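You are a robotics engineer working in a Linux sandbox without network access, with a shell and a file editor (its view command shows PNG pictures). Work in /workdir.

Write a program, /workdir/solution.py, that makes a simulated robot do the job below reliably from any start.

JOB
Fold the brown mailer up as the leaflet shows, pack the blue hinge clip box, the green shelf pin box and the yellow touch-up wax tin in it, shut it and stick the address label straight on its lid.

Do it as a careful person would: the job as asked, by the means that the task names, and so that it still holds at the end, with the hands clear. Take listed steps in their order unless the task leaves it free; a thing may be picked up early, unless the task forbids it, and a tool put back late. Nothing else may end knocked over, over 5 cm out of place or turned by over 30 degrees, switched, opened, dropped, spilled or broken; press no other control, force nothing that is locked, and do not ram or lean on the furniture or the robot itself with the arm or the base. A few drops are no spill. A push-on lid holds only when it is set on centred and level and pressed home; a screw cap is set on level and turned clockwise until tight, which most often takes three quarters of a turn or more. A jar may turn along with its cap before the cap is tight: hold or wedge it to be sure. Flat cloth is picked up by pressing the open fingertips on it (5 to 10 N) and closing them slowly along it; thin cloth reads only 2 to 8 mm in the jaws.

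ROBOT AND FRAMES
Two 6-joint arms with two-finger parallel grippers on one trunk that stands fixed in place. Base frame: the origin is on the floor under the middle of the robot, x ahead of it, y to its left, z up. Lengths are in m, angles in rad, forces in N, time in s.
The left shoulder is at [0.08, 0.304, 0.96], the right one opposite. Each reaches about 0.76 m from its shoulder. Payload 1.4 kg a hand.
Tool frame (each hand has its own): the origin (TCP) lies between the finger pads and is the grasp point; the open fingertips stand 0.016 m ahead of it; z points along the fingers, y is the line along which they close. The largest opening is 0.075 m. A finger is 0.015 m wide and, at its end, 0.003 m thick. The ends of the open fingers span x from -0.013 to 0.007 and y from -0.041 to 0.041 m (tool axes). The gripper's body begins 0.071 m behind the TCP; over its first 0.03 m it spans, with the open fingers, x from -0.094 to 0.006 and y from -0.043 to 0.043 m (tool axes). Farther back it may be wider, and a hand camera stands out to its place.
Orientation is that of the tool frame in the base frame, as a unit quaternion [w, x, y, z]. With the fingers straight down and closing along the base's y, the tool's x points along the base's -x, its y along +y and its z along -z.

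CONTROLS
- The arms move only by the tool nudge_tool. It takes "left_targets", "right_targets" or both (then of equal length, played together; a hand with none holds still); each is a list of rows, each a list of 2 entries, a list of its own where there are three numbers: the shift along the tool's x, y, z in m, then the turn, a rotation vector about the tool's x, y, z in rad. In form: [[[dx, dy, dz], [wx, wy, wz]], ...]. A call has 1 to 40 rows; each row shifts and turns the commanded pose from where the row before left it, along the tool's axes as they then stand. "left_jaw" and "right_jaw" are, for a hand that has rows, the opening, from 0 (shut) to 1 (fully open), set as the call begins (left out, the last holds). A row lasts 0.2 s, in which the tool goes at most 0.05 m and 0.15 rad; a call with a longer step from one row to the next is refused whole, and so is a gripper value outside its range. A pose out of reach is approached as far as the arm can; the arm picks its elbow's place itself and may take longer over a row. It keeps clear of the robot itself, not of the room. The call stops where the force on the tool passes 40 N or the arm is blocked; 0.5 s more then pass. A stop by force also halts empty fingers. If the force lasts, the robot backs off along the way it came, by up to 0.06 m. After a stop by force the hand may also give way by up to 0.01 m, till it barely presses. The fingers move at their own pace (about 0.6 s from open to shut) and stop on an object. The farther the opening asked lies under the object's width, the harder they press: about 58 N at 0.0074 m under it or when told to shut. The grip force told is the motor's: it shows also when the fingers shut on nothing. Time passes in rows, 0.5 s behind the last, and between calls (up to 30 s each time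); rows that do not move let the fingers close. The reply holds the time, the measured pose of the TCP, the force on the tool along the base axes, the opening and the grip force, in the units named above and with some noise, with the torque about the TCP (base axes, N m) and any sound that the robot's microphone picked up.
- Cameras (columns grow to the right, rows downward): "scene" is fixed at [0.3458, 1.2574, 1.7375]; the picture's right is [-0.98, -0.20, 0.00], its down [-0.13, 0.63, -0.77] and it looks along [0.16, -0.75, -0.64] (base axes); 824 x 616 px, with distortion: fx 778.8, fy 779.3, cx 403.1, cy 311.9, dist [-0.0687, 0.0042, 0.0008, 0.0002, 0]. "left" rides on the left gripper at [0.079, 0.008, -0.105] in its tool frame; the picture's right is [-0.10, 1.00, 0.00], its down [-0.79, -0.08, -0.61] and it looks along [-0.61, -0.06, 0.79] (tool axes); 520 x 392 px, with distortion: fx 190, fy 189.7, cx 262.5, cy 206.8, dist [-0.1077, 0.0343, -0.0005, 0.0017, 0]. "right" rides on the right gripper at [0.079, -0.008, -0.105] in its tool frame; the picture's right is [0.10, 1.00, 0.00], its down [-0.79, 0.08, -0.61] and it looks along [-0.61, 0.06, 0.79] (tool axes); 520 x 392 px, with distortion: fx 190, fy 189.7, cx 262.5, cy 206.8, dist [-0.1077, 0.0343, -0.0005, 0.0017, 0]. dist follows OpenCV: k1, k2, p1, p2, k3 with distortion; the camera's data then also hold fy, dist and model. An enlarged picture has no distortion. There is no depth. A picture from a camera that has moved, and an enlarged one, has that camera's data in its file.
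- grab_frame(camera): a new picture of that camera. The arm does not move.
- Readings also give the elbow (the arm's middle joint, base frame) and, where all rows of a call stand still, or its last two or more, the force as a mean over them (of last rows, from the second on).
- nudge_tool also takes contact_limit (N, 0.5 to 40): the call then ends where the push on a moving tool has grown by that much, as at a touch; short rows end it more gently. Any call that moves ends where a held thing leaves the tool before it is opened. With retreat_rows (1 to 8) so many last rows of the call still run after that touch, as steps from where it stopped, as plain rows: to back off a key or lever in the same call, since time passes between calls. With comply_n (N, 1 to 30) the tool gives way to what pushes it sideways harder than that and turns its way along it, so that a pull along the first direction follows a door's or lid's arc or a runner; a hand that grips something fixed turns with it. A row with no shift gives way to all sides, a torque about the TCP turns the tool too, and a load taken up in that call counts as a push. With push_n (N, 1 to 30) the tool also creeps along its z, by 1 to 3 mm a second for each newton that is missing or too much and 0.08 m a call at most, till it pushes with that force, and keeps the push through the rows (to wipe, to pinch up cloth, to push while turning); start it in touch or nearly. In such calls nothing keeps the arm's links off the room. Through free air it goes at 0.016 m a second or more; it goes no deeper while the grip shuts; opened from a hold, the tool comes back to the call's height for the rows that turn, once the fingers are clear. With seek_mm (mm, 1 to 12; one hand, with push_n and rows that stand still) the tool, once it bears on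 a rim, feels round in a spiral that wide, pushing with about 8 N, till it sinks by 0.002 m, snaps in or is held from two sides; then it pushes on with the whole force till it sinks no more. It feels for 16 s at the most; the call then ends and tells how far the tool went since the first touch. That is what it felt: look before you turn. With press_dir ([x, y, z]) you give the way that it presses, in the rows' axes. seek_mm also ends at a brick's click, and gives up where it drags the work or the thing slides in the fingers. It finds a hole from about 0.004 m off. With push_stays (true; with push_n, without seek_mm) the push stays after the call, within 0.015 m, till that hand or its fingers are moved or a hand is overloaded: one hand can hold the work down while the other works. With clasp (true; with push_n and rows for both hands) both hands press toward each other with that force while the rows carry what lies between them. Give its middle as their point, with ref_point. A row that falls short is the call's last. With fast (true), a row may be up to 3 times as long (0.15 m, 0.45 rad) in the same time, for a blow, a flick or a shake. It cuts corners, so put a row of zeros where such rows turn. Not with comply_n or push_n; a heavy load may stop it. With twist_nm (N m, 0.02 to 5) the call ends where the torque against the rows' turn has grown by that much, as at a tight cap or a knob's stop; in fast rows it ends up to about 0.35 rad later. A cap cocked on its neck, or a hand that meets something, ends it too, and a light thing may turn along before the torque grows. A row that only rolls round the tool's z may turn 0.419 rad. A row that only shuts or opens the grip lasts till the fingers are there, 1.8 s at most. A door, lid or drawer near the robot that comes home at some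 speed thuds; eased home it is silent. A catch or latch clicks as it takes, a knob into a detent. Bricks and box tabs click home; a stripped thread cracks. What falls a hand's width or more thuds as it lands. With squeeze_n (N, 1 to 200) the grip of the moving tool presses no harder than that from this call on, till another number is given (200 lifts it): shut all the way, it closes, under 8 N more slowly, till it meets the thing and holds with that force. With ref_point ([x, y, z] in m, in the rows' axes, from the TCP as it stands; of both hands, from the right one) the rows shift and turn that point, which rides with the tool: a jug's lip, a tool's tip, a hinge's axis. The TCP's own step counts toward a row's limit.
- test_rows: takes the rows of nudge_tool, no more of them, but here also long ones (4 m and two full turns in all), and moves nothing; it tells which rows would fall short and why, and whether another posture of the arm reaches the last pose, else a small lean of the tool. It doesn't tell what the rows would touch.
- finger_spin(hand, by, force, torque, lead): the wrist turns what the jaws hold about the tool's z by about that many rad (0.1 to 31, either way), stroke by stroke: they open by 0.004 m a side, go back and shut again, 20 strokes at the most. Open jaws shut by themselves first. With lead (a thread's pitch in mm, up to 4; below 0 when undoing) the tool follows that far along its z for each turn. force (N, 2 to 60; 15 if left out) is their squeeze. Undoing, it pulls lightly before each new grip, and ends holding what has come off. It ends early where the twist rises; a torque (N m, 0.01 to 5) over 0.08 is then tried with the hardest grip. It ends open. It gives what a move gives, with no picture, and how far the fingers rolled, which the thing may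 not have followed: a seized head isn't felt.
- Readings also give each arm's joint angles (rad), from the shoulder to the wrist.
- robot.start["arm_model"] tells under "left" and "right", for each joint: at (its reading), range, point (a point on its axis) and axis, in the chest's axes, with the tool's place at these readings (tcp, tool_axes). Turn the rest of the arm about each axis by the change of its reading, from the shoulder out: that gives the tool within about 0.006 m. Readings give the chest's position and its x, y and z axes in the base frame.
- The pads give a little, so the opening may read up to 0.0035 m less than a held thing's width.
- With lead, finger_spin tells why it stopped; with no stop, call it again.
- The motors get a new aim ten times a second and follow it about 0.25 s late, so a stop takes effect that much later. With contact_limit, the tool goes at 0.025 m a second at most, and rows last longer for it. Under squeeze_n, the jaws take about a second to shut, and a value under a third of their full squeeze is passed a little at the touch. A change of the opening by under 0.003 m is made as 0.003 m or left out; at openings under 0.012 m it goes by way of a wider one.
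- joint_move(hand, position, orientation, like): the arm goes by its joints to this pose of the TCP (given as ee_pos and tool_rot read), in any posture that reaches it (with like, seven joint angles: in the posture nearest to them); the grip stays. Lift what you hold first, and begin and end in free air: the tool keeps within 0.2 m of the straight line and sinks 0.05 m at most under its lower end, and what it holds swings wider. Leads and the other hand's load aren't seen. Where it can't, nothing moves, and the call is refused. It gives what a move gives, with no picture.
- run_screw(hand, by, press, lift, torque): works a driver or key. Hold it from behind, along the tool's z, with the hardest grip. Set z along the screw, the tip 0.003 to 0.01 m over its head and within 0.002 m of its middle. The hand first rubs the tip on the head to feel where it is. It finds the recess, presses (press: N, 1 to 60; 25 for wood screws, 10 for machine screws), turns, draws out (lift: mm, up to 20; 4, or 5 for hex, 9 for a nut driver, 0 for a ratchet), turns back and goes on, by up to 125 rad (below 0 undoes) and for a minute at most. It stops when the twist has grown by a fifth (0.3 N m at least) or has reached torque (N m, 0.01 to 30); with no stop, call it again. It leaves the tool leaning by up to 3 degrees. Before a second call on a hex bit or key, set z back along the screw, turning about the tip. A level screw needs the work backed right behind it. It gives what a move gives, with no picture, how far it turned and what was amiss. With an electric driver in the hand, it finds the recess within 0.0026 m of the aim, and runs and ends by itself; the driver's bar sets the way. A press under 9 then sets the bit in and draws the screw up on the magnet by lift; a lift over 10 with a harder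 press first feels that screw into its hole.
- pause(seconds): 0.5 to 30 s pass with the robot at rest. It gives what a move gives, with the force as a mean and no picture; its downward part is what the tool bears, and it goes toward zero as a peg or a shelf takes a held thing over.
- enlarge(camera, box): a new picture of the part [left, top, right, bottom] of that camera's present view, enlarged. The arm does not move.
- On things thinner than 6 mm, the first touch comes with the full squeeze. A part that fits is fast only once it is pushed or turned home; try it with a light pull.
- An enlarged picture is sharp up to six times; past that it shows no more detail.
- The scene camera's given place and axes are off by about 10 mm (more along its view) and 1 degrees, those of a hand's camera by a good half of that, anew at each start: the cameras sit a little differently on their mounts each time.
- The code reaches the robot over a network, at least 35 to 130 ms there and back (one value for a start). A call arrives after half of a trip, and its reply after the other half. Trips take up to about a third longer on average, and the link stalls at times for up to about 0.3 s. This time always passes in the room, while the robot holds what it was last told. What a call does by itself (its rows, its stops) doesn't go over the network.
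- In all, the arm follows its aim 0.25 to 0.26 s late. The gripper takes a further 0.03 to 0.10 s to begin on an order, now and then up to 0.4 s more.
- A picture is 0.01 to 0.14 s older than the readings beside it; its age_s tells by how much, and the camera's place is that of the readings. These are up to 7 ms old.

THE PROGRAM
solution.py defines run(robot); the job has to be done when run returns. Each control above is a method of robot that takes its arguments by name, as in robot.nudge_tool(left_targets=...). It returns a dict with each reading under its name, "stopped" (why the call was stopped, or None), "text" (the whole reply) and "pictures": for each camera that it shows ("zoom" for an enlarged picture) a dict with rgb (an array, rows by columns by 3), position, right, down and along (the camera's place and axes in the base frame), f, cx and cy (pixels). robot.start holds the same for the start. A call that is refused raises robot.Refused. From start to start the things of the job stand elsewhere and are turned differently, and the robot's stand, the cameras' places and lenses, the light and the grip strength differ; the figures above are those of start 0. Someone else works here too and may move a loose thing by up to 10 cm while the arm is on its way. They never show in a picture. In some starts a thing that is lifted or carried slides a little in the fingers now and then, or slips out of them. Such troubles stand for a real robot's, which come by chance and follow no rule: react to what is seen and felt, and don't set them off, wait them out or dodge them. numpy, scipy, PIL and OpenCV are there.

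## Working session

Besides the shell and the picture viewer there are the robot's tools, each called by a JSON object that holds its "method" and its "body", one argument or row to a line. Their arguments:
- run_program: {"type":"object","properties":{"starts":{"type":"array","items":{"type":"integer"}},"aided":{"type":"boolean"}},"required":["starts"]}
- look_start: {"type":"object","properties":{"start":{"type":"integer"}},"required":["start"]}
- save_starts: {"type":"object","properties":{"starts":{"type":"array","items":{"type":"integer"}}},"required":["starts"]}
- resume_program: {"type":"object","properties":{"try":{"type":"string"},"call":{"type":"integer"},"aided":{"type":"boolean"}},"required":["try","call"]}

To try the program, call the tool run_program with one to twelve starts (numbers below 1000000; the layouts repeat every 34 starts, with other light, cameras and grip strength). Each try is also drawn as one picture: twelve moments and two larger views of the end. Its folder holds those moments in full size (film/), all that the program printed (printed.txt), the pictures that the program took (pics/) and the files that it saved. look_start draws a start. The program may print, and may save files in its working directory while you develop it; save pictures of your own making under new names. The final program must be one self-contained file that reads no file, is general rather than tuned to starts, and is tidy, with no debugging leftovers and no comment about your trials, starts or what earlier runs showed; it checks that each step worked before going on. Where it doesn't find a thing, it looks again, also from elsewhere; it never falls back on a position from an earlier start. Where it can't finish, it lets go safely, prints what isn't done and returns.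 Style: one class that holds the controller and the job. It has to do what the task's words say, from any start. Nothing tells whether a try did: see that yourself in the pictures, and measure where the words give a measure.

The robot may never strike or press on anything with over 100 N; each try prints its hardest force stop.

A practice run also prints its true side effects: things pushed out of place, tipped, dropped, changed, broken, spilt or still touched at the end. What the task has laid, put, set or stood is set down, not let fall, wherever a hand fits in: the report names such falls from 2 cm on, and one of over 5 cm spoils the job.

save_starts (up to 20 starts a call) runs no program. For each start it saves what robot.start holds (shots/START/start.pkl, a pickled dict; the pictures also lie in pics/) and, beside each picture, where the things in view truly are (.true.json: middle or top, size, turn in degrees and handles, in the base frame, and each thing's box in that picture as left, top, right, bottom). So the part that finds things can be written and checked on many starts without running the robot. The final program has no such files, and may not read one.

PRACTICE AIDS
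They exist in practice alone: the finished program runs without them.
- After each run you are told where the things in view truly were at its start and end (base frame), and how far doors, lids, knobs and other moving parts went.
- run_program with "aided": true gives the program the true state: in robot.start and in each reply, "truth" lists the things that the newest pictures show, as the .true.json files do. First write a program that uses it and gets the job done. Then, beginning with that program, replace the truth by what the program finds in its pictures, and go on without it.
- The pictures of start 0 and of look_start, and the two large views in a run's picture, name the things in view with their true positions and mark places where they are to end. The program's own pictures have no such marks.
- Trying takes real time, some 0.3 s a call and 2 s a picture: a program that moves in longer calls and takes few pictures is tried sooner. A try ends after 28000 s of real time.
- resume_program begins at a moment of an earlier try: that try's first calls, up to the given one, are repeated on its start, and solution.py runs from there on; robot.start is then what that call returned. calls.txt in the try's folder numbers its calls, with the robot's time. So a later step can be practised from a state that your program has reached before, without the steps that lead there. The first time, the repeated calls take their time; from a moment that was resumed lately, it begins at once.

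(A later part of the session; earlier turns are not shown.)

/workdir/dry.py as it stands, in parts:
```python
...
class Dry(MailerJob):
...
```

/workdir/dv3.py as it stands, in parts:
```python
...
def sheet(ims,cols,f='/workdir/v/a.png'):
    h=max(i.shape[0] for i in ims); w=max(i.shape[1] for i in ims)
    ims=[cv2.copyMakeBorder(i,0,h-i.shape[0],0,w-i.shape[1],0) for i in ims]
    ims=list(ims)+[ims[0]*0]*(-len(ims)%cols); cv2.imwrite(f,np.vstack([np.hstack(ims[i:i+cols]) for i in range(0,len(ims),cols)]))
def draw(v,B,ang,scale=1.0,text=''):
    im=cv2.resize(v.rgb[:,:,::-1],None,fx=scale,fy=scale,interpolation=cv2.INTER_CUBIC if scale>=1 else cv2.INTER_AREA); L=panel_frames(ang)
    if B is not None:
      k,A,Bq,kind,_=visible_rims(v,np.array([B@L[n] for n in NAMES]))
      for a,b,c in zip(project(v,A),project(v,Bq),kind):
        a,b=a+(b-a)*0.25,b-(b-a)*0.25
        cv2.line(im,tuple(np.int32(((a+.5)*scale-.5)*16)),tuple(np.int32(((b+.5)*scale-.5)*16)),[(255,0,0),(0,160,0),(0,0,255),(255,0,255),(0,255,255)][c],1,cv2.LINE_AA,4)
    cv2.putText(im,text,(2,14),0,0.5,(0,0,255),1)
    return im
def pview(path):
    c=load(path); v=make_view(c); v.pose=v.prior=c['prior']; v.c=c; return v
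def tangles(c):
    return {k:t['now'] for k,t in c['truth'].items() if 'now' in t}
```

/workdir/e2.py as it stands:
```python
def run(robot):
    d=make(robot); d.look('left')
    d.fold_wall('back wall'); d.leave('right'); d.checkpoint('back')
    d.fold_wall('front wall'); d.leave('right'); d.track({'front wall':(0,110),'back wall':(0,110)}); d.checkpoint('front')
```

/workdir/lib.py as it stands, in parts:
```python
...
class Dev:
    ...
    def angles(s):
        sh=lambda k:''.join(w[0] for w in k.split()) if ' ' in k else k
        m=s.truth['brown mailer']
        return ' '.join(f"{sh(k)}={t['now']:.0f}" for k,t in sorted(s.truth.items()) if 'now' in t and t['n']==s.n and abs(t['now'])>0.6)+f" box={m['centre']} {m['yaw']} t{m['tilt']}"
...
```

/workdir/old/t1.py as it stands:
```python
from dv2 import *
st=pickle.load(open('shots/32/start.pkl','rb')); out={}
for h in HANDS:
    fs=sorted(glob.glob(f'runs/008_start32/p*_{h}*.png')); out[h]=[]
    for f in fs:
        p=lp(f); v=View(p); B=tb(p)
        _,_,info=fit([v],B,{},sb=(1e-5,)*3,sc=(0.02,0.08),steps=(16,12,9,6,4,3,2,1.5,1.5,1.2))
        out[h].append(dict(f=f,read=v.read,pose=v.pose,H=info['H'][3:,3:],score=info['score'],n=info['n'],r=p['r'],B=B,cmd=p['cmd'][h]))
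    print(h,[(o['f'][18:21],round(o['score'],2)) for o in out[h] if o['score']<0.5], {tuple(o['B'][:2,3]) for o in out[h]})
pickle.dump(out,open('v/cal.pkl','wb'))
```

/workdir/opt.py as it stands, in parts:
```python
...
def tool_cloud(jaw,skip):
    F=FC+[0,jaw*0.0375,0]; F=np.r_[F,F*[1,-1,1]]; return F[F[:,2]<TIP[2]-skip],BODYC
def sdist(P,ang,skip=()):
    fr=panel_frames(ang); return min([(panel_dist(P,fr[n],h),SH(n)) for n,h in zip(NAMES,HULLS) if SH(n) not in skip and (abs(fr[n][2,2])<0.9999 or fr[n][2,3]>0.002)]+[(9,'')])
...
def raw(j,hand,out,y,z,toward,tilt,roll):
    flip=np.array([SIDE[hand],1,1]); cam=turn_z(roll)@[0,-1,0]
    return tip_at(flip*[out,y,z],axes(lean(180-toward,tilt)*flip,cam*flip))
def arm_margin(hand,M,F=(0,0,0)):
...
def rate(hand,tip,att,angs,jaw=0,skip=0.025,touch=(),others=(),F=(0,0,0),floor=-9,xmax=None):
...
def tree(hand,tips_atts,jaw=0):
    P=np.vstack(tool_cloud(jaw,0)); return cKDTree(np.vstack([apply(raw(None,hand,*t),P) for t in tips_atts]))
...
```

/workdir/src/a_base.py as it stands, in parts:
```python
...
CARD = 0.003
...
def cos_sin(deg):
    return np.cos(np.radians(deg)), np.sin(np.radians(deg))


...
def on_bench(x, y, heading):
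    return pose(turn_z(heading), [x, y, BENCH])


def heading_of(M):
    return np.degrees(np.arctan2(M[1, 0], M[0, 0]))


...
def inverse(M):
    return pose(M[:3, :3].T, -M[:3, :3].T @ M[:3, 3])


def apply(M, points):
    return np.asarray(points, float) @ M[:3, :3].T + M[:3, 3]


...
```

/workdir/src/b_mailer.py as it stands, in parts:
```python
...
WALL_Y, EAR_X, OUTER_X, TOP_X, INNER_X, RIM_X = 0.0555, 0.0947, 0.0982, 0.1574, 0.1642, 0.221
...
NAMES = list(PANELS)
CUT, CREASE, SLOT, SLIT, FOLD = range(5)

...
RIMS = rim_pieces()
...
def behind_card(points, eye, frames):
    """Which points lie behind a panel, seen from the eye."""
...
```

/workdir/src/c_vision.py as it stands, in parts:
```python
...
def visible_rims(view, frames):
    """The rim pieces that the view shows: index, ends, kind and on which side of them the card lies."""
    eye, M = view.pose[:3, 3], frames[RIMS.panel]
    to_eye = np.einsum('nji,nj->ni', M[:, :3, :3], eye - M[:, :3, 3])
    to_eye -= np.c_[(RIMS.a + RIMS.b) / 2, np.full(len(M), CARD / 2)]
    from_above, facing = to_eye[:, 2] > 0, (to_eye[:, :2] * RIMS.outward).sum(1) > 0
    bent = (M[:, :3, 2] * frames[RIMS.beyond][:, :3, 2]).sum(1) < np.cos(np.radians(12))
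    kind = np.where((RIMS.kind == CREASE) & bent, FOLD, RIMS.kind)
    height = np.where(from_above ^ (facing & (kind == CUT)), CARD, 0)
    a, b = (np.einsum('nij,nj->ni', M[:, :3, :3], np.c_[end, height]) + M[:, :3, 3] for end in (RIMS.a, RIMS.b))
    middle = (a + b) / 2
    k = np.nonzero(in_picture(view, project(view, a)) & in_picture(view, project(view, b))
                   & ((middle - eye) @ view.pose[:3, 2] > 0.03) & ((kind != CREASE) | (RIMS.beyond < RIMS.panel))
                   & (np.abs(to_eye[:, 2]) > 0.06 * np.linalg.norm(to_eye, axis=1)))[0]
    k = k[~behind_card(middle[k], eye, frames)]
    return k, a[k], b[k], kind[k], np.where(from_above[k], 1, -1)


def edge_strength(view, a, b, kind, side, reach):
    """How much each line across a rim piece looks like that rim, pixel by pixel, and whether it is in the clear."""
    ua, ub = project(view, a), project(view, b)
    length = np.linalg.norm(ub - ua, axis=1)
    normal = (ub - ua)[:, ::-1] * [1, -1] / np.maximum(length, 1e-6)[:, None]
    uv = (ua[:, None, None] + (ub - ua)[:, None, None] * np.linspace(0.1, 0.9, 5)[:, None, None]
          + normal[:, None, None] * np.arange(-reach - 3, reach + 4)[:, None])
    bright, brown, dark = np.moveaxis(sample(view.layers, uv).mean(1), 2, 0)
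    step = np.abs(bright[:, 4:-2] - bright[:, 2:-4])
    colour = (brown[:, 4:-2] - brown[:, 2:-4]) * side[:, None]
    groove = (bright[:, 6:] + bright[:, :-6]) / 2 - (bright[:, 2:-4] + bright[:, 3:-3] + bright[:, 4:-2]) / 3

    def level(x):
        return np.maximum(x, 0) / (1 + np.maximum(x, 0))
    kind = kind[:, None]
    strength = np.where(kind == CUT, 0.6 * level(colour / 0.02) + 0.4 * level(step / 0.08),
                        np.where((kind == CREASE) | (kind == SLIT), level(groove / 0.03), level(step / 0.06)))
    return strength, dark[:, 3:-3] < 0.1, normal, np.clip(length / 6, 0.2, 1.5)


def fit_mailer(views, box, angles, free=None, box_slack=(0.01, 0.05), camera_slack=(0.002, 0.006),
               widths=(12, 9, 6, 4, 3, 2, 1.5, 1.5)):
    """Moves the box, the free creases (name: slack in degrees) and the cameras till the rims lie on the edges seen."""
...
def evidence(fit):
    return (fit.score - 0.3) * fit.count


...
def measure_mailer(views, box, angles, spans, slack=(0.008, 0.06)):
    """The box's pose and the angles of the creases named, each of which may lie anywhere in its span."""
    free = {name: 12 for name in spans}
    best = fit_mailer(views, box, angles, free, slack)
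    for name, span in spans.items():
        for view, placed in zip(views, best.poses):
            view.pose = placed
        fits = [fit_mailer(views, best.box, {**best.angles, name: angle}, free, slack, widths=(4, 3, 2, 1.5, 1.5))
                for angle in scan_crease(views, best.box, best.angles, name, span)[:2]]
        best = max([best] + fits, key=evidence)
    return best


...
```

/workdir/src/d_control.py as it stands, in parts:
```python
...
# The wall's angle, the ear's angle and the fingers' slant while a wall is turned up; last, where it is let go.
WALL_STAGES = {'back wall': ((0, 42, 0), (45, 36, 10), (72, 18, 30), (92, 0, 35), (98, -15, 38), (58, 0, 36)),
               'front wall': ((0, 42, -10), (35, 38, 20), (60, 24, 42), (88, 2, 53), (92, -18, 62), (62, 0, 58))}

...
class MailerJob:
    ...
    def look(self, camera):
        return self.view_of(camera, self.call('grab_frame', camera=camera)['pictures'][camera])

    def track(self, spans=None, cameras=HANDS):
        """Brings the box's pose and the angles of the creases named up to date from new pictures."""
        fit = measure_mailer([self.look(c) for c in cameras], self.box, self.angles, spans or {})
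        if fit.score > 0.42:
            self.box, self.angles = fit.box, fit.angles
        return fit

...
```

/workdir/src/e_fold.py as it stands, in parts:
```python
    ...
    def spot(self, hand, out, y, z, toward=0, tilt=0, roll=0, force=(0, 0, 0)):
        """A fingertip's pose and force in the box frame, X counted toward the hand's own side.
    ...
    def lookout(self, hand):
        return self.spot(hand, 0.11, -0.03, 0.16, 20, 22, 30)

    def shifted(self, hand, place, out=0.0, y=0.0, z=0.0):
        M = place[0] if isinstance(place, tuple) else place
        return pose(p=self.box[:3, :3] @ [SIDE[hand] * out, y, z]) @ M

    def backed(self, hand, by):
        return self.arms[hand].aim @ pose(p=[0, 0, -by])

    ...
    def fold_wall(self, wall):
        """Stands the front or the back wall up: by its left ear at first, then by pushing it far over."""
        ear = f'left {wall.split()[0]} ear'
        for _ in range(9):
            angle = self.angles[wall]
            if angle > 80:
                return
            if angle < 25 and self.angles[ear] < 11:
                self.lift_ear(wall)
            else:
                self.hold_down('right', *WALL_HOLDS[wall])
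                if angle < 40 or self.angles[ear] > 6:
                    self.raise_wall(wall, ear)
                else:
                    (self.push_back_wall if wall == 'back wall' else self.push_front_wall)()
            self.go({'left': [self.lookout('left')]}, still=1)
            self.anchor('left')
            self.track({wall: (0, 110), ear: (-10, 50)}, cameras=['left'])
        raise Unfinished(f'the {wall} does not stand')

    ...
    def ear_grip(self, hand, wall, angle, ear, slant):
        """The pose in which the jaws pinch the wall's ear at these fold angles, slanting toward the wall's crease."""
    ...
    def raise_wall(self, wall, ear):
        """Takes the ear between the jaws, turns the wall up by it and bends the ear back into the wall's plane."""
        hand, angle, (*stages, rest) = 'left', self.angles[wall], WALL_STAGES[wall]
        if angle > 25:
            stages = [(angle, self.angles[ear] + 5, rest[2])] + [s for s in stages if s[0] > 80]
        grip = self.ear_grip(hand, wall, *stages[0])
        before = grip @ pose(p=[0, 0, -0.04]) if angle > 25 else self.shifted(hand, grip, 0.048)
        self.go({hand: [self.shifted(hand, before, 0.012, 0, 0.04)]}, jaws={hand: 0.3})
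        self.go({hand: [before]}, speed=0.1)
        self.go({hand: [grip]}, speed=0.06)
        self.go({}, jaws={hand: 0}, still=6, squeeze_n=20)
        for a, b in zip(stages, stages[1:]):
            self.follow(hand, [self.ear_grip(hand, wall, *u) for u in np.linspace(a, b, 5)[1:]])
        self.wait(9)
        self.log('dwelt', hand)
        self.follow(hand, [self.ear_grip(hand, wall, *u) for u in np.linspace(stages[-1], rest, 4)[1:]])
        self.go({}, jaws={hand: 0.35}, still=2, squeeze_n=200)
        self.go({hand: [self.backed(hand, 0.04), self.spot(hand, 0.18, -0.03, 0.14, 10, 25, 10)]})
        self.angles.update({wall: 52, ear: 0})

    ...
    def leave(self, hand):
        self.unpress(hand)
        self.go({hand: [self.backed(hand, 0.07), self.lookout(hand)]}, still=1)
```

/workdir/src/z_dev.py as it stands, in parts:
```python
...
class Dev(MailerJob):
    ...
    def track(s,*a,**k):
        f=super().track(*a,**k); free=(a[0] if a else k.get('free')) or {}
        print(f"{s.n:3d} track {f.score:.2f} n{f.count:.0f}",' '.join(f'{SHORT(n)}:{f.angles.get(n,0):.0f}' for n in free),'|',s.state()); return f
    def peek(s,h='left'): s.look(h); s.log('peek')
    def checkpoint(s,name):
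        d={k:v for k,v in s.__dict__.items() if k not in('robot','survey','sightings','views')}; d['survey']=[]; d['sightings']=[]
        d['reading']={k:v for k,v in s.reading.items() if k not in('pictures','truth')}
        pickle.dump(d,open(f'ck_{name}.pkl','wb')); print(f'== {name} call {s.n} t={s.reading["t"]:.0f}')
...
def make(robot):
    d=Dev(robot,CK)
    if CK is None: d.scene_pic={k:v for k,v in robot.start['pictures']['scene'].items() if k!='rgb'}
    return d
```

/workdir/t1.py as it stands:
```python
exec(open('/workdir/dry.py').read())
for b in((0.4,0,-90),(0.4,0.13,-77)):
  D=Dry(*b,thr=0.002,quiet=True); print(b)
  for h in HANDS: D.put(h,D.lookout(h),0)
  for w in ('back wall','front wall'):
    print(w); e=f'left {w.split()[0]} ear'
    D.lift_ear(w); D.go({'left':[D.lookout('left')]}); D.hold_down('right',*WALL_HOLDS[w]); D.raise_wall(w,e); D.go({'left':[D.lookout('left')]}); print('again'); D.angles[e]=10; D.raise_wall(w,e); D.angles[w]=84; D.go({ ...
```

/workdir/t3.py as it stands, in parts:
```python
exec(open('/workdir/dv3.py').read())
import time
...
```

```bash
cd /workdir && cat > t4.py <<'E'
exec(open('/workdir/opt.py').read())
D=Dry(0.4,0,-90)
for a in (120,135,150):
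  for e in (-4,-12):
    o=[]
    for s in (35,45,55,65):
      st=(a,e,s);M=inverse(D.box)@D.ear_grip('left','front wall',*st); f,b=tool_cloud(0.04,0.02); P=apply(M,np.r_[f,b])
      m=arm_margin('left',M); c=sdist(P,{'front wall':a,'left front ear':e,'back wall':84},('lfe','fw'))
      o.append(f"{s}: b{P[:,2].min()*1e3:.0f} {m[0]*1e3:.0f}{m[1]} {c[0]*1e3:.0f}{c[1]}")
    print(a,e,' | '.join(o))
E
python3 t4.py
```

```text
120 -4 35: b-20 29q5 38lw | 45: b-3 27q5 24lw | 55: b12 24q5 17lw | 65: b27 21q5 13lw
120 -12 35: b-9 7q5 45lw | 45: b6 8q5 30lw | 55: b22 8q5 22lw | 65: b31 6q5 14lw
135 -4 35: b-26 30q5 25lw | 45: b-12 28q5 1lw | 55: b2 26q3 -1lw | 65: b16 17q3 -1lw
135 -12 35: b-11 8q5 27lw | 45: b3 10q5 3lw | 55: b18 10q5 -1lw | 65: b27 10q5 -1lw
150 -4 35: b-31 17q3 25lw | 45: b-21 6q3 11lw | 55: b-10 -27IK 6lw | 65: b-1 -71IK 5lw
150 -12 35: b-13 9q5 20lw | 45: b-2 12q5 5lw | 55: b8 6q3 3lw | 65: b18 -37IK 4lw
```

```bash
cd /workdir && python3 - <<'E'
s=open('src/d_control.py').read()
s=s.replace("(98, -15, 38), (58, 0, 36))","(98, -13, 39), (66, 2, 37))").replace("(88, 2, 53), (92, -18, 62), (62, 0, 58))","(88, 2, 52), (100, -11, 50), (68, 0, 55))")
open('src/d_control.py','w').write(s)
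s=open('src/e_fold.py').read()
s=s.replace("return self.spot(hand, 0.11, -0.03, 0.16, 20, 22, 30)","return self.spot(hand, 0.13, -0.03, 0.16, 20, 22, 30)")
s=s.replace("self.spot(hand, 0.18, -0.03, 0.14, 10, 25, 10)]})","self.shifted(hand, self.backed(hand, 0.04), z=0.04),\n                        self.spot(hand, 0.18, -0.03, 0.14, 10, 25, 10)]})")
open('src/e_fold.py','w').write(s)
E
python3 t1.py | grep -E "IK|lim|BODY|CMD|bench|wall"; ./mk e2.py 30 slid
```

```text
back wall
22 rows4 l[-122 55 26] lcam-bench:2
front wall
back wall
15 rows8 r[-10 -30 6] rBODYw3:-3 rBODYw4:2
22 rows4 l[-122 55 26] lcam-bench:2
front wall
57 rows3 l[-162 -89 18] lBODYcam:1
resume 030_start32 call 33
```

{"method": "resume_program", "body": {
  "try": "030_start32",
  "call": 33,
  "aided": true
}}

```text
start 32: the program crashed; ended at 411 s after 166 calls; force stops 0; side effects: sp box is still touched; picture: runs/047_start32/film.png
truly, at the start (base frame, m): brown mailer middle [0.418, -0.009, 0.741], turned -96.0 degrees; blue hinge clip box middle [0.505, 0.387, 0.749], turned 174.0 degrees; brown mailer inside top [0.422, -0.01, 0.743], turned -96.0 degrees; green shelf pin box middle [0.487, 0.286, 0.748], turned 15.0 degrees; yellow touch-up wax tin middle [0.572, 0.26, 0.748], turned -102.0 degrees; address label middle [0.525, -0.321, 0.815], turned -111.0 degrees; brown mailer left front ear middle [0.347, 0.118, 0.741], turned to -0.0 degrees (shut 90.0, open 0.0); brown mailer left inner wall middle [0.438, 0.183, 0.741], turned to 0.0 degrees (shut 90.0, open 0.0); brown mailer left wall top middle [0.434, 0.151, 0.741], turned to 0.0 degrees (shut 90.0, open 0.0); brown mailer right inner wall middle [0.399, -0.202, 0.741], turned to 0.0 degrees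 (shut 90.0, open 0.0); brown mailer left outer wall middle [0.431, 0.118, 0.741], turned to -0.0 degrees (shut 90.0, open 0.0); label feeder middle [0.565, -0.336, 0.777], turned -111.0 degrees; brown mailer right wall top middle [0.403, -0.17, 0.741], turned to 0.0 degrees (shut 90.0, open 0.0); brown mailer right front ear middle [0.323, -0.12, 0.741], turned to -0.0 degrees (shut 90.0, open 0.0); brown mailer front wall middle [0.334, -0.001, 0.741], turned to 0.0 degrees (shut 90.0, open 0.0); brown mailer left back ear middle [0.513, 0.101, 0.741], turned to 0.0 degrees (shut 90.0, open 0.0)
truly, at the end (base frame, m): brown mailer middle [0.407, -0.001, 0.741], turned -93.0 degrees; blue hinge clip box middle [0.505, 0.387, 0.749], turned 174.0 degrees; brown mailer inside top [0.411, -0.002, 0.743], turned -93.0 degrees; green shelf pin box middle [0.494, 0.284, 0.748], turned 13.0 degrees; yellow touch-up wax tin middle [0.572, 0.26, 0.748], turned -102.0 degrees; address label middle [0.525, -0.321, 0.815], turned -111.0 degrees; brown mailer back wall middle [0.466, -0.005, 0.771], turned to 82.3 degrees (shut 90.0, open 0.0); brown mailer right back ear middle [0.462, -0.124, 0.769], turned to -5.2 degrees (shut 90.0, open 0.0); brown mailer right outer wall middle [0.4, -0.129, 0.741], turned to 0.0 degrees (shut 90.0, open 0.0); brown mailer front wall middle [0.349, 0.002, 0.771], turned to 86.1 degrees (shut 90.0, open 0.0); brown mailer right front ear middle [0.339, -0.117, 0.769], turned to -9.8 degrees (shut 90.0, open 0.0); brown mailer lid middle [0.478, -0.005, 0.853], turned to -0.7 degrees (shut 90.0, open 0.0); brown mailer right wall top middle [0.398, -0.162, 0.742], turned to 0.4 degrees (shut 90.0, open 0.0); brown mailer right lid wing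 middle [0.472, -0.114, 0.854], turned to 0.0 degrees (shut 90.0, open 0.0); brown mailer left lid wing middle [0.486, 0.103, 0.854], turned to -6.7 degrees (shut 90.0, open 0.0); brown mailer left front ear middle [0.354, 0.121, 0.769], turned to -2.9 degrees (shut 90.0, open 0.0)
truly, parts that move: brown mailer left front ear turns from 90 (shut) to 0 (open) degrees: -0 at the start, -22.6 to 41.5 on the way, -2.9 at the end; brown mailer left inner wall turns from 90 (shut) to 0 (open) degrees: 0 at the start, 0 to 0 on the way, -0 at the end; brown mailer left wall top turns from 90 (shut) to 0 (open) degrees: 0 at the start, 0 to 0.5 on the way, 0.4 at the end; brown mailer right inner wall turns from 90 (shut) to 0 (open) degrees: 0 at the start, 0 to 0 on the way, -0 at the end; brown mailer left outer wall turns from 90 (shut) to 0 (open) degrees: -0 at the start, -0 to 0.3 on the way, -0 at the end; brown mailer right wall top turns from 90 (shut) to 0 (open) degrees: 0 at the start, 0 to 0.4 on the way, 0.4 at the end; brown mailer right front ear turns from 90 (shut) to 0 (open) degrees: -0 at the start, -22.3 to 2.1 on the way, -9.8 at the end; brown mailer front wall turns from 90 (shut) to 0 (open) degrees: 0 at the start, 0 to 144.2 on the way, 86.1 at the end
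 lbe=-2 lfe=-2 rbe=-5 rfe=-9 dbox[-2 -1 0]
169 push 148 l tip[-51 -20 33] err[-1 0 2] F[2 4 -7] bw=82 fw=142 lbe=-2 lfe=-15 rbe=-5 rfe=-16 dbox[-2 -1 0]
171 settled l tip[-51 -19 32] err[-1 1 0] F[4 5 -9] bw=82 fw=144 lbe=-2 lfe=-21 rbe=-5 rfe=-21 dbox[-2 -1 0]
172 dwelt l tip[-51 -19 32] err[-1 1 0] F[3 5 -9] bw=82 fw=144 lbe=-2 lfe=-22 rbe=-5 rfe=-21 dbox[-2 -1 0]
176 track 0.64 n260 fw:77 lfe:2 | bw=82 fw=86 lfe=-2 llw=-7 rbe=-5 rfe=-9 dbox[-2 -1 0]
178 behind l tip[-51 -84 44] err[-1 0 -1] F[-0 -1 1] bw=82 fw=86 lfe=-2 rbe=-5 rfe=-9 dbox[-2 -1 0]
179 push 101 l tip[-50 -51 48] err[0 3 -0] F[-0 0 1] bw=82 fw=99 lfe=-2 rbe=-5 rfe=-9 dbox[-2 -1 0]
180 push 124 l tip[-53 -30 42] err[-3 5 -2] F[-0 1 -0] bw=82 fw=126 lbe=-2 lfe=-2 rbe=-5 rfe=-9 dbox[-2 -1 0]
181 push 148 l tip[-51 -20 33] err[-1 0 1] F[0 3 -5] bw=82 fw=142 lbe=-2 lfe=-15 rbe=-5 rfe=-16 dbox[-2 -1 0]
181 settled l tip[-51 -20 33] err[-1 0 1] F[0 3 -5] bw=82 fw=142 lbe=-2 lfe=-15 rbe=-5 rfe=-16 dbox[-2 -1 0]
182 dwelt l tip[-51 -19 33] err[-1 1 1] F[1 3 -5] bw=82 fw=143 lbe=-2 lfe=-19 rbe=-5 rfe=-19 dbox[-2 0 0]
186 track 0.63 n259 fw:77 lfe:2 | bw=82 fw=86 lfe=-2 llw=-7 rbe=-5 rfe=-9 dbox[-2 -0 0]
188 behind l tip[-51 -84 44] err[-1 0 -1] F[0 -0 0] bw=82 fw=86 lfe=-2 rbe=-5 rfe=-9 dbox[-2 -0 0]
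189 push 101 l tip[-51 -51 46] err[-1 2 -2] F[-1 -1 3] bw=82 fw=98 lfe=-2 rbe=-5 rfe=-9 dbox[-2 -0 0]
190 push 124 l tip[-51 -31 42] err[-1 4 -1] F[-1 1 0] bw=82 fw=125 lbe=-2 lfe=-2 rbe=-5 rfe=-9 dbox[-2 -0 0]
191 push 148 l tip[-51 -19 33] err[-1 1 1] F[2 4 -7] bw=82 fw=143 lbe=-2 lfe=-16 rbe=-5 rfe=-17 dbox[-2 -0 0]
194 settled l tip[-51 -18 32] err[-1 2 0] F[3 4 -8] bw=82 fw=144 lbe=-2 lfe=-22 rbe=-5 rfe=-22 dbox[-2 -0 0]
195 dwelt l tip[-51 -18 32] err[-1 2 0] F[3 4 -8] bw=82 fw=144 lbe=-2 lfe=-23 rbe=-5 rfe=-22 dbox[-2 -0 0]
199 track 0.64 n259 fw:77 lfe:1 | bw=82 fw=86 lfe=-3 llw=-7 rbe=-5 rfe=-10 dbox[-2 -1 0]
Traceback (most recent call last):
  File "solution.py", line 1013, in run
    d.fold_wall('front wall'); d.leave('right'); d.track({'front wall':(0,110),'back wall':(0,110)}); d.checkpoint('front')
    ~~~~~~~~~~~^^^^^^^^^^^^^^
  File "solution.py", line 851, in fold_wall
    raise Unfinished(f'the {wall} does not stand')
<run_path>.Unfinished: the front wall does not stand
```

```bash
cd /workdir && grep -E "track|==|lifted|dwelt" runs/047_start32/printed.txt | head -24; cat > t2.py <<'E'
exec(open('/workdir/dv3.py').read())
ims=[]
v=pview(f'runs/047_start32/p176_left.png'); a=tangles(v.c); a={k.replace('lid wing','wing'):x for k,x in a.items()}
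f=fit_mailer([v],v.c['box'],a); ims.append(draw(v,None,a,2.6)[100:800,200:1100]); ims.append(draw(v,f.box,a,2.6,f'{f.score:.2f}')[100:800,200:1100])
sheet(ims,2)
E
python3 t2.py
```

```text
 41 lifted [17.1 30.5] l tip[-94 77 35] err[15 -3 -4] F[0 0 3] lbe=2 dbox[-3 1 1]
 45 track 0.63 n284 bw:-1 lbe:-1 | lbe=2 dbox[-5 1 1]
 50 lifted [35.5 31. ] l tip[-112 80 35] err[-3 -0 -5] F[3 -0 1] lbe=42 dbox[-4 1 1]
 54 track 0.63 n287 bw:-1 lbe:13 | lbe=17 dbox[-4 1 1]
 68 dwelt l tip[-120 63 32] err[2 5 6] F[2 -0 -8] bw=100 lbe=-9 llw=-18 rfe=2 dbox[-1 4 -1] tilt2
 73 track 0.58 n285 bw:53 lbe:-0 | bw=53 lbe=4 dbox[-4 0 1]
 82 dwelt l tip[-69 25 34] err[1 5 2] F[1 -7 -6] bw=142 lbe=-18 llw=-7 lid=-2 dbox[-4 0 1]
 86 track 0.66 n301 bw:83 lbe:-2 | bw=83 lbe=-2 llw=-7 dbox[-4 -0 0]
== back call 89 t=150
 96 lifted [36.5 33.3] l tip[-113 -79 37] err[-4 1 -1] F[3 -0 -0] bw=83 lbe=-2 lfe=42 dbox[-4 -0 0]
100 track 0.63 n260 fw:-0 lfe:17 | bw=83 lbe=-2 lfe=17 llw=-7 rbe=-5 dbox[-3 1 1]
114 dwelt l tip[-124 -62 19] err[-2 -6 -7] F[-1 -0 3] bw=82 fw=98 lfe=-9 rbe=-5 dbox[-3 -0 1]
119 track 0.66 n274 fw:58 lfe:0 | bw=82 fw=57 llw=-7 rbe=-5 dbox[-4 -0 0]
128 dwelt l tip[-52 -22 29] err[-2 -2 -3] F[4 7 -9] bw=82 fw=143 lbe=-2 lfe=-21 rbe=-5 rfe=-20 dbox[-4 1 0]
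132 track 0.64 n240 fw:78 lfe:-0 | bw=82 fw=85 lfe=-2 llw=-7 rbe=-5 rfe=-8 dbox[-2 -1 0]
139 dwelt l tip[-50 -19 32] err[-0 2 0] F[2 4 -8] bw=82 fw=143 lbe=-2 lfe=-20 rbe=-5 rfe=-20 dbox[-2 -1 0]
143 track 0.64 n258 fw:78 lfe:1 | bw=82 fw=85 lfe=-2 llw=-7 rbe=-5 rfe=-8 dbox[-2 -0 0]
150 dwelt l tip[-51 -18 32] err[-1 2 0] F[2 4 -8] bw=82 fw=144 lbe=-2 lfe=-21 rbe=-5 rfe=-21 dbox[-2 -0 0]
154 track 0.65 n260 fw:77 lfe:2 | bw=82 fw=86 lfe=-2 llw=-7 rbe=-5 rfe=-9 dbox[-2 -1 0]
160 dwelt l tip[-51 -19 33] err[-1 1 1] F[1 3 -6] bw=82 fw=143 lbe=-2 lfe=-19 rbe=-5 rfe=-19 dbox[-2 -1 0]
164 track 0.64 n257 fw:77 lfe:1 | bw=82 fw=86 lfe=-2 llw=-7 rbe=-5 rfe=-9 dbox[-2 -1 0]
172 dwelt l tip[-51 -19 32] err[-1 1 0] F[3 5 -9] bw=82 fw=144 lbe=-2 lfe=-22 rbe=-5 rfe=-21 dbox[-2 -1 0]
176 track 0.64 n260 fw:77 lfe:2 | bw=82 fw=86 lfe=-2 llw=-7 rbe=-5 rfe=-9 dbox[-2 -1 0]
182 dwelt l tip[-51 -19 33] err[-1 1 1] F[1 3 -5] bw=82 fw=143 lbe=-2 lfe=-19 rbe=-5 rfe=-19 dbox[-2 0 0]
```

View /workdir/v/a.png

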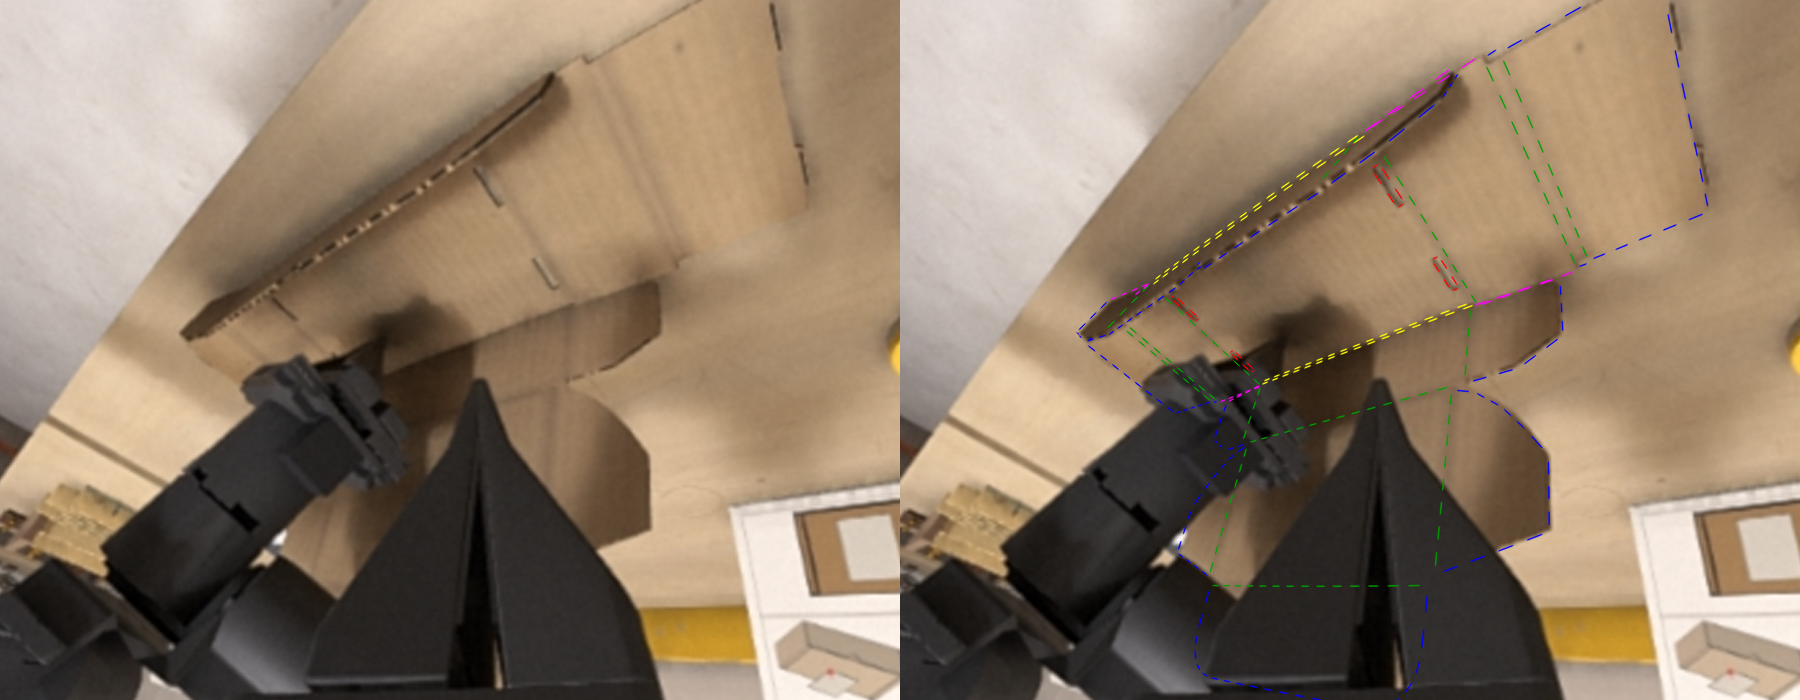

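```bash
cd /workdir && python3 - <<'E'
s=open('src/c_vision.py').read()
s=s.replace('''    k = k[~behind_card(middle[k], eye, frames)]
    return k, a[k], b[k], kind[k], np.where(from_above[k], 1, -1)
''','''    k = k[~behind_card(middle[k], eye, frames)]
    ray = middle[k] - eye
    aside = np.cross(b[k] - a[k], ray)
    aside *= (0.018 * np.linalg.norm(ray, axis=1) / np.linalg.norm(aside, axis=1))[:, None]
    card = behind_card(eye + 3 * np.r_[ray + aside, ray - aside], eye, frames).reshape(2, -1).astype(int)
    return k, a[k], b[k], kind[k], card[0] - card[1]
''')
s=s.replace('''    strength = np.where(kind == CUT, 0.6 * level(colour / 0.02) + 0.4 * level(step / 0.08),
                        np.where((kind == CREASE) | (kind == SLIT), level(groove / 0.03), level(step / 0.06)))''',
'''    strength = np.where(side[:, None] != 0, 0.6 * level(colour / 0.02) + 0.4 * level(step / 0.08),
                        np.where((kind == CREASE) | (kind == SLIT), level(groove / 0.03), level(step / 0.06)))''')
s=s.replace("and on which side of them the card lies.","and on which side alone card lies, if on one.")
open('src/c_vision.py','w').write(s)
s=open('dv3.py').read()
s=s.replace("return {k:t['now']","return {k.replace('lid wing','wing'):t['now']")
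open('dv3.py','w').write(s)
E
cat > t3.py <<'E'
exec(open('/workdir/dv3.py').read())
import time
for n,names in ((45,'b'),(54,'b'),(73,'b'),(86,'b'),(100,'f'),(119,'f'),(132,'f'),(176,'f')):
    vs=[pview(f'runs/047_start32/p{n:03d}_left.png')]; c=vs[-1].c; a=tangles(c); t=time.time(); w={'b':'back','f':'front'}[names]
    sp={f'{w} wall':(0,110),f'left {w} ear':(-10,50)}
    f=measure_mailer(vs,c['box'],{**a,**{k:20 for k in sp}},sp); m=c['truth']['brown mailer']; D=inverse(f.box)@on_bench(*m['centre'][:2],m['yaw'])
    print(n,f'{f.score:.2f}',[(round(f.angles[k]),round(a.get(k))) for k in sp],np.round([*D[:2,3]*1e3,heading_of(D)],1),f'{time.time()-t:.1f}s')
E
python3 t3.py
```

```text
45 0.63 [(-1, 0), (-1, 2)] [-4.6  0.6  0.9] 0.7s
54 0.62 [(-1, 0), (14, 17)] [-4.   0.8  1. ] 0.6s
73 0.58 [(53, 53), (-1, 4)] [-4.4  0.5  0.9] 0.6s
86 0.66 [(83, 83), (-3, -2)] [-4.1 -0.2  0.3] 0.7s
100 0.63 [(0, 0), (17, 17)] [-3.5  1.   0.9] 0.7s
119 0.66 [(58, 57), (0, 1)] [-4.6  0.2  0.3] 0.7s
132 0.66 [(83, 85), (13, -2)] [-2.7 -0.2  0. ] 0.6s
176 0.65 [(82, 86), (14, -2)] [-2.6 -0.9  0.1] 0.7s
```

```bash
cd /workdir && cat > t2.py <<'E'
exec(open('/workdir/dv3.py').read())
ims=[]
v=pview(f'runs/047_start32/p176_left.png'); a=tangles(v.c); sp={'front wall':(0,110),'left front ear':(-10,50)}
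f=measure_mailer([v],v.c['box'],{**a,**{k:20 for k in sp}},sp); v.pose=f.poses[0]
cr=lambda im:im[250:650,1000:1650]
ims.append(cr(draw(v,None,a,5))); ims.append(cr(draw(v,f.box,f.angles,5))); g=fit_mailer([v],v.c['box'],a); ims.append(cr(draw(v,g.box,a,5))); print(evidence(f),evidence(g))
sheet(ims,3)
E
python3 t2.py
```

```text
79.23144669104022 93.49097285637116
```

View /workdir/v/a.png

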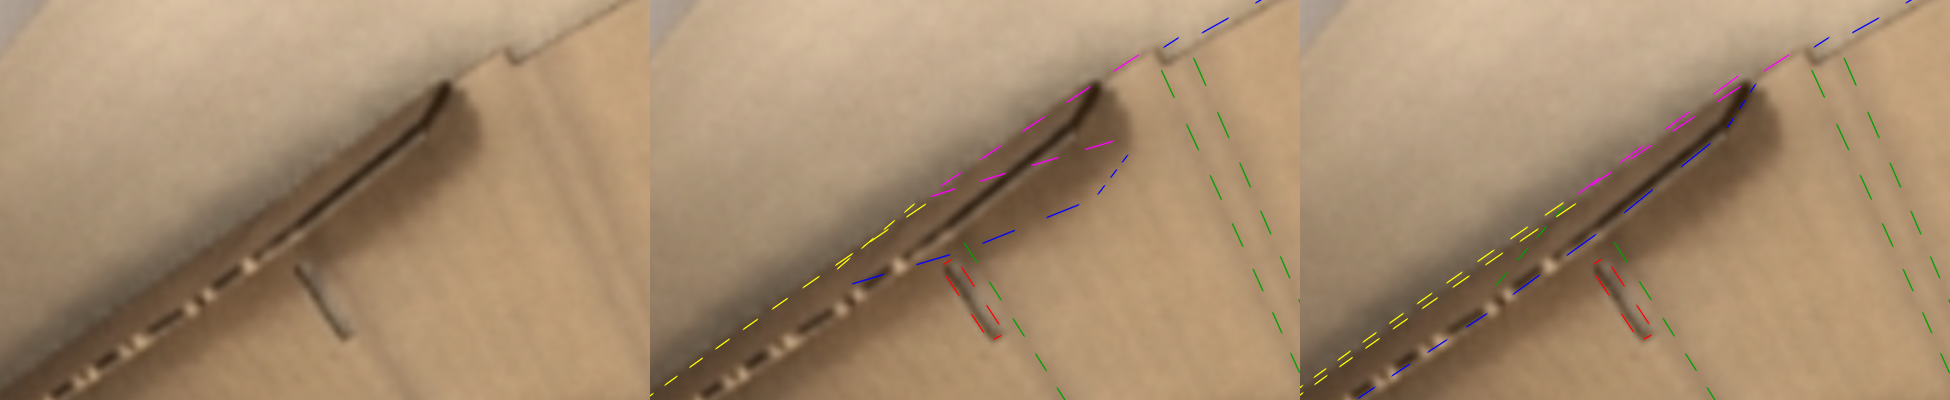

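```bash
cd /workdir && python3 - <<'E'
s=open('src/c_vision.py').read()
s=s.replace('''    height = np.where(from_above ^ (facing & (kind == CUT)), CARD, 0)
''','''    steep = np.abs(to_eye[:, 2]) / np.linalg.norm(to_eye, axis=1)
    kind = np.where((kind == CUT) & ((to_eye[:, :2] * RIMS.outward).sum(1) > 2 * np.abs(to_eye[:, 2])), FLUTES, kind)
    height = np.where(kind == FLUTES, CARD / 2, np.where(from_above ^ (facing & (kind == CUT)), CARD, 0))
''')
s=s.replace("& (np.abs(to_eye[:, 2]) > 0.06 * np.linalg.norm(to_eye, axis=1)))[0]","& ((steep > 0.06) | (kind == FLUTES)))[0]")
s=s.replace('''    strength = np.where(side[:, None] != 0, 0.6 * level(colour / 0.02) + 0.4 * level(step / 0.08),
                        np.where((kind == CREASE) | (kind == SLIT), level(groove / 0.03), level(step / 0.06)))''',
'''    strength = np.select([kind == FLUTES, side[:, None] != 0, (kind == CREASE) | (kind == SLIT)],
                         [level(groove / 0.07), 0.6 * level(colour / 0.02) + 0.4 * level(step / 0.08), level(groove / 0.03)],
                         level(step / 0.06))''')
open('src/c_vision.py','w').write(s)
s=open('src/b_mailer.py').read()
s=s.replace("CUT, CREASE, SLOT, SLIT, FOLD = range(5)","CUT, CREASE, SLOT, SLIT, FOLD, FLUTES = range(6)")
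open('src/b_mailer.py','w').write(s)
s=open('dv3.py').read()
s=s.replace("(0,255,255)][c]","(0,255,255),(255,255,255)][c]")
open('dv3.py','w').write(s)
E
python3 t3.py; python3 t2.py
```

```text
45 0.63 [(-1, 0), (-1, 2)] [-4.6  0.6  0.9] 0.7s
54 0.62 [(-1, 0), (14, 17)] [-4.   0.8  1. ] 0.7s
73 0.58 [(53, 53), (-1, 4)] [-4.4  0.5  0.9] 0.6s
86 0.66 [(83, 83), (-3, -2)] [-4.1 -0.2  0.3] 0.7s
100 0.63 [(0, 0), (17, 17)] [-3.5  1.   0.9] 0.6s
119 0.66 [(58, 57), (0, 1)] [-4.6  0.2  0.3] 0.7s
132 0.65 [(80, 85), (2, -2)] [-2.6 -0.2  0.1] 0.7s
176 0.64 [(80, 86), (7, -2)] [-2.6 -0.8  0.1] 0.7s
83.22036193361842 88.30197225778015
```

```bash
cd /workdir && python3 - <<'E'
s=open('src/c_vision.py').read()
s=s.replace("    for name, span in spans.items():\n","    for name, span in [*spans.items()] * min(len(spans), 2):\n").replace("free, slack, widths=(4, 3, 2, 1.5, 1.5))","free, slack, widths=(2, 1.5, 1.5))")
open('src/c_vision.py','w').write(s)
E
python3 t3.py; python3 t2.py
```

```text
45 0.63 [(-1, 0), (-1, 2)] [-4.6  0.5  0.9] 1.2s
54 0.62 [(-1, 0), (14, 17)] [-4.   0.8  1. ] 1.1s
73 0.58 [(53, 53), (1, 4)] [-4.4  0.6  0.9] 1.0s
86 0.66 [(83, 83), (-3, -2)] [-4.1 -0.2  0.3] 1.1s
100 0.63 [(0, 0), (17, 17)] [-3.5  1.   0.9] 0.9s
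119 0.66 [(58, 57), (0, 1)] [-4.6  0.2  0.3] 1.1s
132 0.65 [(80, 85), (8, -2)] [-2.6 -0.2  0.1] 1.1s
176 0.64 [(91, 86), (-1, -2)] [-2.5 -0.8  0.4] 1.2s
86.26222815421201 88.30197225778015
```

```bash
cd /workdir && sed -i 's/if angle > 80:/if angle > 73:/' src/e_fold.py && cat >> opt.py <<'E'
def plan(hand,stages,towards,tilts,rolls,cap=0.012,smooth=0.002,**k):
    """stages: list of (label,tip,angs[,extra kwargs]); DP over attitudes"""
    A=[a for a in itertools.product(towards,tilts,rolls) if a[1]>0 or a[0]==towards[0]]; Rs=np.array([raw(None,hand,0,0,0,*a)[:3,:3] for a in A])
    Dm=np.arccos(np.clip((np.einsum('aij,bij->ab',Rs,Rs)-1)/2,-1,1))
    cost=None; back=[]; vals=[]
    for st in stages:
        kw={**k,**(st[3] if len(st)>3 else {})}
        v=[rate(hand,st[1],a,st[2],floor=-0.0011,**kw) for a in A]; vals.append(v)
        m=np.array([x[0] for x in v]); c=(cap-np.minimum(m,cap))**2/cap+np.where(m<0,0.02,0)
        if cost is None: cost=c
        else: T=cost[:,None]+smooth*Dm**2/0.25; back.append(T.argmin(0)); cost=T.min(0)+c
    i=[cost.argmin()]
    for b in back[::-1]: i.append(b[i[-1]])
    print(' | '.join(f"{st[0]} {tuple(map(int,A[j]))} {v[j][0]*1e3:.0f}{v[j][1]}" for st,j,v in zip(stages,i[::-1],vals)))
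E
cat > t5.py <<'E'
exec(open('/workdir/opt.py').read())
import sys
def eartip(way,a,r=0.036,z=0.014,d=0.007):
    c,s=cos_sin(a); return (EAR_X+r*c+d*s, way*(WALL_Y+0.001-r*s+d*c), z)
hand='left'; hold=tree('right',[(0.045,0.0,0.005,10,23,88)])
way,name,other,oa={'0':(-1,'front','back',0),'1':(1,'back','front',88),'2':(1,'back','front',0),'3':(-1,'front','back',88)}[sys.argv[1]]
st=[(a,eartip(way,a),[{'front wall':86,'back wall':83,f'left {name} ear':a,f'left {other} ear':oa}]) for a in (0,30,60,90,120,150)]
print(name,oa); plan(hand,st,(-20,0,20,40,60,80),(0,12,24,36,48,56),(-78,-50,-25,0,25,50,75,100),others=[hold],cap=0.008)
E
(time python3 t5.py 0; python3 t5.py 1) > /tmp/o1 2>&1 & (python3 t5.py 2; python3 t5.py 3) > /tmp/o2 2>&1; wait; cat /tmp/o1 /tmp/o2
cat > e2.py <<'E'
def run(robot):
    d=make(robot); d.look('left')
    d.fold_wall('front wall'); d.leave('right'); d.track({'front wall':(0,110),'back wall':(0,110)}); d.checkpoint('front')
E
./mk e2.py 47 back
```

```text
front 0
0 (40, 36, -78) 5lfe | 30 (40, 36, -78) 12lfe | 60 (40, 36, -78) 12lfe | 90 (20, 24, -78) 8lfe | 120 (0, 24, -78) 8lfe | 150 (-20, 36, -78) 6bench

real	0m12.075s
user	0m11.745s
sys	0m0.084s
back 88
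0 (-20, 56, 50) 5lbe | 30 (-20, 56, 50) 13lbe | 60 (0, 56, 25) 15lw | 90 (20, 56, 0) 16lw | 120 (20, 56, -25) 12lfe | 150 (40, 56, -25) 2lfe
back 0
0 (-20, 56, 50) 5lbe | 30 (-20, 56, 50) 13lbe | 60 (0, 56, 25) 15lw | 90 (20, 56, 0) 16lw | 120 (40, 56, -25) 16lfe | 150 (40, 48, -50) 7lw
front 88
0 (40, 36, -78) 5lfe | 30 (40, 36, -78) 12lfe | 60 (40, 36, -78) 12lfe | 90 (20, 24, -78) 8lfe | 120 (0, 24, -78) 8lfe | 150 (-20, 24, -78) 4lfe
resume 047_start32 call 89
```

{"method": "resume_program", "body": {
  "try": "047_start32",
  "call": 89,
  "aided": true
}}

```text
start 32: the program ran to its end; ended at 246 s after 49 calls; force stops 0; side effects: none; picture: runs/048_start32/film.png
truly, at the start (base frame, m): brown mailer middle [0.418, -0.009, 0.741], turned -96.0 degrees; blue hinge clip box middle [0.505, 0.387, 0.749], turned 174.0 degrees; brown mailer inside top [0.422, -0.01, 0.743], turned -96.0 degrees; green shelf pin box middle [0.487, 0.286, 0.748], turned 15.0 degrees; yellow touch-up wax tin middle [0.572, 0.26, 0.748], turned -102.0 degrees; address label middle [0.525, -0.321, 0.815], turned -111.0 degrees; brown mailer left front ear middle [0.347, 0.118, 0.741], turned to -0.0 degrees (shut 90.0, open 0.0); brown mailer left inner wall middle [0.438, 0.183, 0.741], turned to 0.0 degrees (shut 90.0, open 0.0); brown mailer left wall top middle [0.434, 0.151, 0.741], turned to 0.0 degrees (shut 90.0, open 0.0); brown mailer right inner wall middle [0.399, -0.202, 0.741], turned to 0.0 degrees (shut 90.0, open 0.0); brown mailer left outer wall middle [0.431, 0.118, 0.741], turned to -0.0 degrees (shut 90.0, open 0.0); label feeder middle [0.565, -0.336, 0.777], turned -111.0 degrees; brown mailer right wall top middle [0.403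, -0.17, 0.741], turned to 0.0 degrees (shut 90.0, open 0.0); brown mailer right front ear middle [0.323, -0.12, 0.741], turned to -0.0 degrees (shut 90.0, open 0.0); brown mailer front wall middle [0.334, -0.001, 0.741], turned to 0.0 degrees (shut 90.0, open 0.0); brown mailer left back ear middle [0.513, 0.101, 0.741], turned to 0.0 degrees (shut 90.0, open 0.0)
truly, at the end (base frame, m): brown mailer middle [0.405, -0.001, 0.741], turned -93.0 degrees; blue hinge clip box middle [0.505, 0.387, 0.749], turned 174.0 degrees; brown mailer inside top [0.409, -0.001, 0.743], turned -93.0 degrees; green shelf pin box middle [0.494, 0.284, 0.748], turned 13.0 degrees; yellow touch-up wax tin middle [0.572, 0.26, 0.748], turned -102.0 degrees; address label middle [0.525, -0.321, 0.815], turned -111.0 degrees; brown mailer right lid wing middle [0.47, -0.113, 0.854], turned to 0.0 degrees (shut 90.0, open 0.0); brown mailer left lid wing middle [0.484, 0.104, 0.854], turned to -6.7 degrees (shut 90.0, open 0.0); brown mailer left front ear middle [0.352, 0.121, 0.769], turned to -2.3 degrees (shut 90.0, open 0.0); brown mailer right front ear middle [0.338, -0.117, 0.769], turned to -7.9 degrees (shut 90.0, open 0.0); brown mailer left back ear middle [0.471, 0.115, 0.769], turned to -2.3 degrees (shut 90.0, open 0.0); brown mailer right back ear middle [0.46, -0.123, 0.769], turned to -5.2 degrees (shut 90.0, open 0.0); brown mailer left outer wall middle [0.411, 0.127, 0.742], turned to 0.0 degrees (shut 90.0, open 0.0); brown mailer tuck flap middle [0.487, -0.005, 0.932], turned to -0.0 degrees (shut 90.0, open 0.0); brown mailer left wall top middle [0.413, 0.16, 0.742], turned to 0.4 degrees (shut 90.0, open 0.0); brown mailer right outer wall middle [0.399, -0.129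, 0.742], turned to 0.0 degrees (shut 90.0, open 0.0)
truly, parts that move: brown mailer left front ear turns from 90 (shut) to 0 (open) degrees: -0 at the start, -20.4 to 41.8 on the way, -2.3 at the end; brown mailer left inner wall turns from 90 (shut) to 0 (open) degrees: 0 at the start, -0.1 to 0 on the way, -0.1 at the end; brown mailer left wall top turns from 90 (shut) to 0 (open) degrees: 0 at the start, 0 to 0.5 on the way, 0.4 at the end; brown mailer right inner wall turns from 90 (shut) to 0 (open) degrees: 0 at the start, 0 to 0 on the way, 0 at the end; brown mailer left outer wall turns from 90 (shut) to 0 (open) degrees: -0 at the start, -0 to 0.3 on the way, 0 at the end; brown mailer right wall top turns from 90 (shut) to 0 (open) degrees: 0 at the start, 0 to 0.4 on the way, 0.4 at the end; brown mailer right front ear turns from 90 (shut) to 0 (open) degrees: -0 at the start, -19.7 to 2.1 on the way, -7.9 at the end; brown mailer front wall turns from 90 (shut) to 0 (open) degrees: 0 at the start, 0 to 143.3 on the way, 85.2 at the end
 96 rim [48.7 -0.6] l tip[-125 -80 4] err[4 0 1] F[5 -0 -2] bw=83 lbe=-2 dbox[-4 -0 0]
 97 lifted [36.7 33.2] l tip[-113 -79 37] err[-4 1 -2] F[3 -0 -0] bw=83 lbe=-2 lfe=42 dbox[-4 -0 0]
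 98 left l tip[-134 -80 44] err[1 -0 -0] F[-0 0 0] bw=83 lfe=17 rbe=-5 dbox[-4 -0 0]
101 track 0.63 n260 fw:0 lfe:17 | bw=83 lbe=-2 lfe=17 llw=-7 rbe=-5 dbox[-4 1 1]
115 dwelt l tip[-124 -61 18] err[-2 -5 -8] F[-1 -0 3] bw=83 fw=98 lfe=-10 rbe=-5 dbox[-4 1 1]
120 track 0.67 n272 fw:58 lfe:0 | bw=83 fw=57 llw=-7 rbe=-5 dbox[-4 0 0]
122 behind l tip[-51 -103 36] err[-1 -1 -1] F[-0 -0 1] bw=83 fw=57 lfe=2 rbe=-5 dbox[-4 0 0]
123 push 88 l tip[-51 -68 45] err[-1 -3 -2] F[1 5 -2] bw=83 fw=79 lfe=2 rbe=-5 dbox[-4 0 0]
124 push 118 l tip[-52 -41 41] err[-2 -1 -4] F[-1 2 1] bw=83 fw=115 lfe=2 rbe=-5 dbox[-4 0 0]
125 push 148 l tip[-50 -24 32] err[-0 -4 1] F[2 4 -8] bw=83 fw=139 lbe=-2 lfe=-8 rbe=-5 rfe=-7 dbox[-4 0 0]
128 settled l tip[-51 -22 30] err[-1 -2 -2] F[3 6 -9] bw=83 fw=143 lbe=-2 lfe=-20 rbe=-5 rfe=-18 dbox[-4 0 0]
129 dwelt l tip[-51 -21 30] err[-1 -1 -2] F[3 6 -9] bw=83 fw=143 lbe=-2 lfe=-20 rbe=-5 rfe=-20 dbox[-4 0 0]
133 track 0.64 n234 fw:80 lfe:12 | bw=83 fw=85 lfe=-2 llw=-7 rbe=-5 rfe=-8 dbox[-2 0 0]
138 track 0.64 n620 fw:79 bw:82 | lbe=-2 lfe=-2 llw=-7 rbe=-5 rfe=-8 dbox[-3 0 0]
== front call 138 t=246
```

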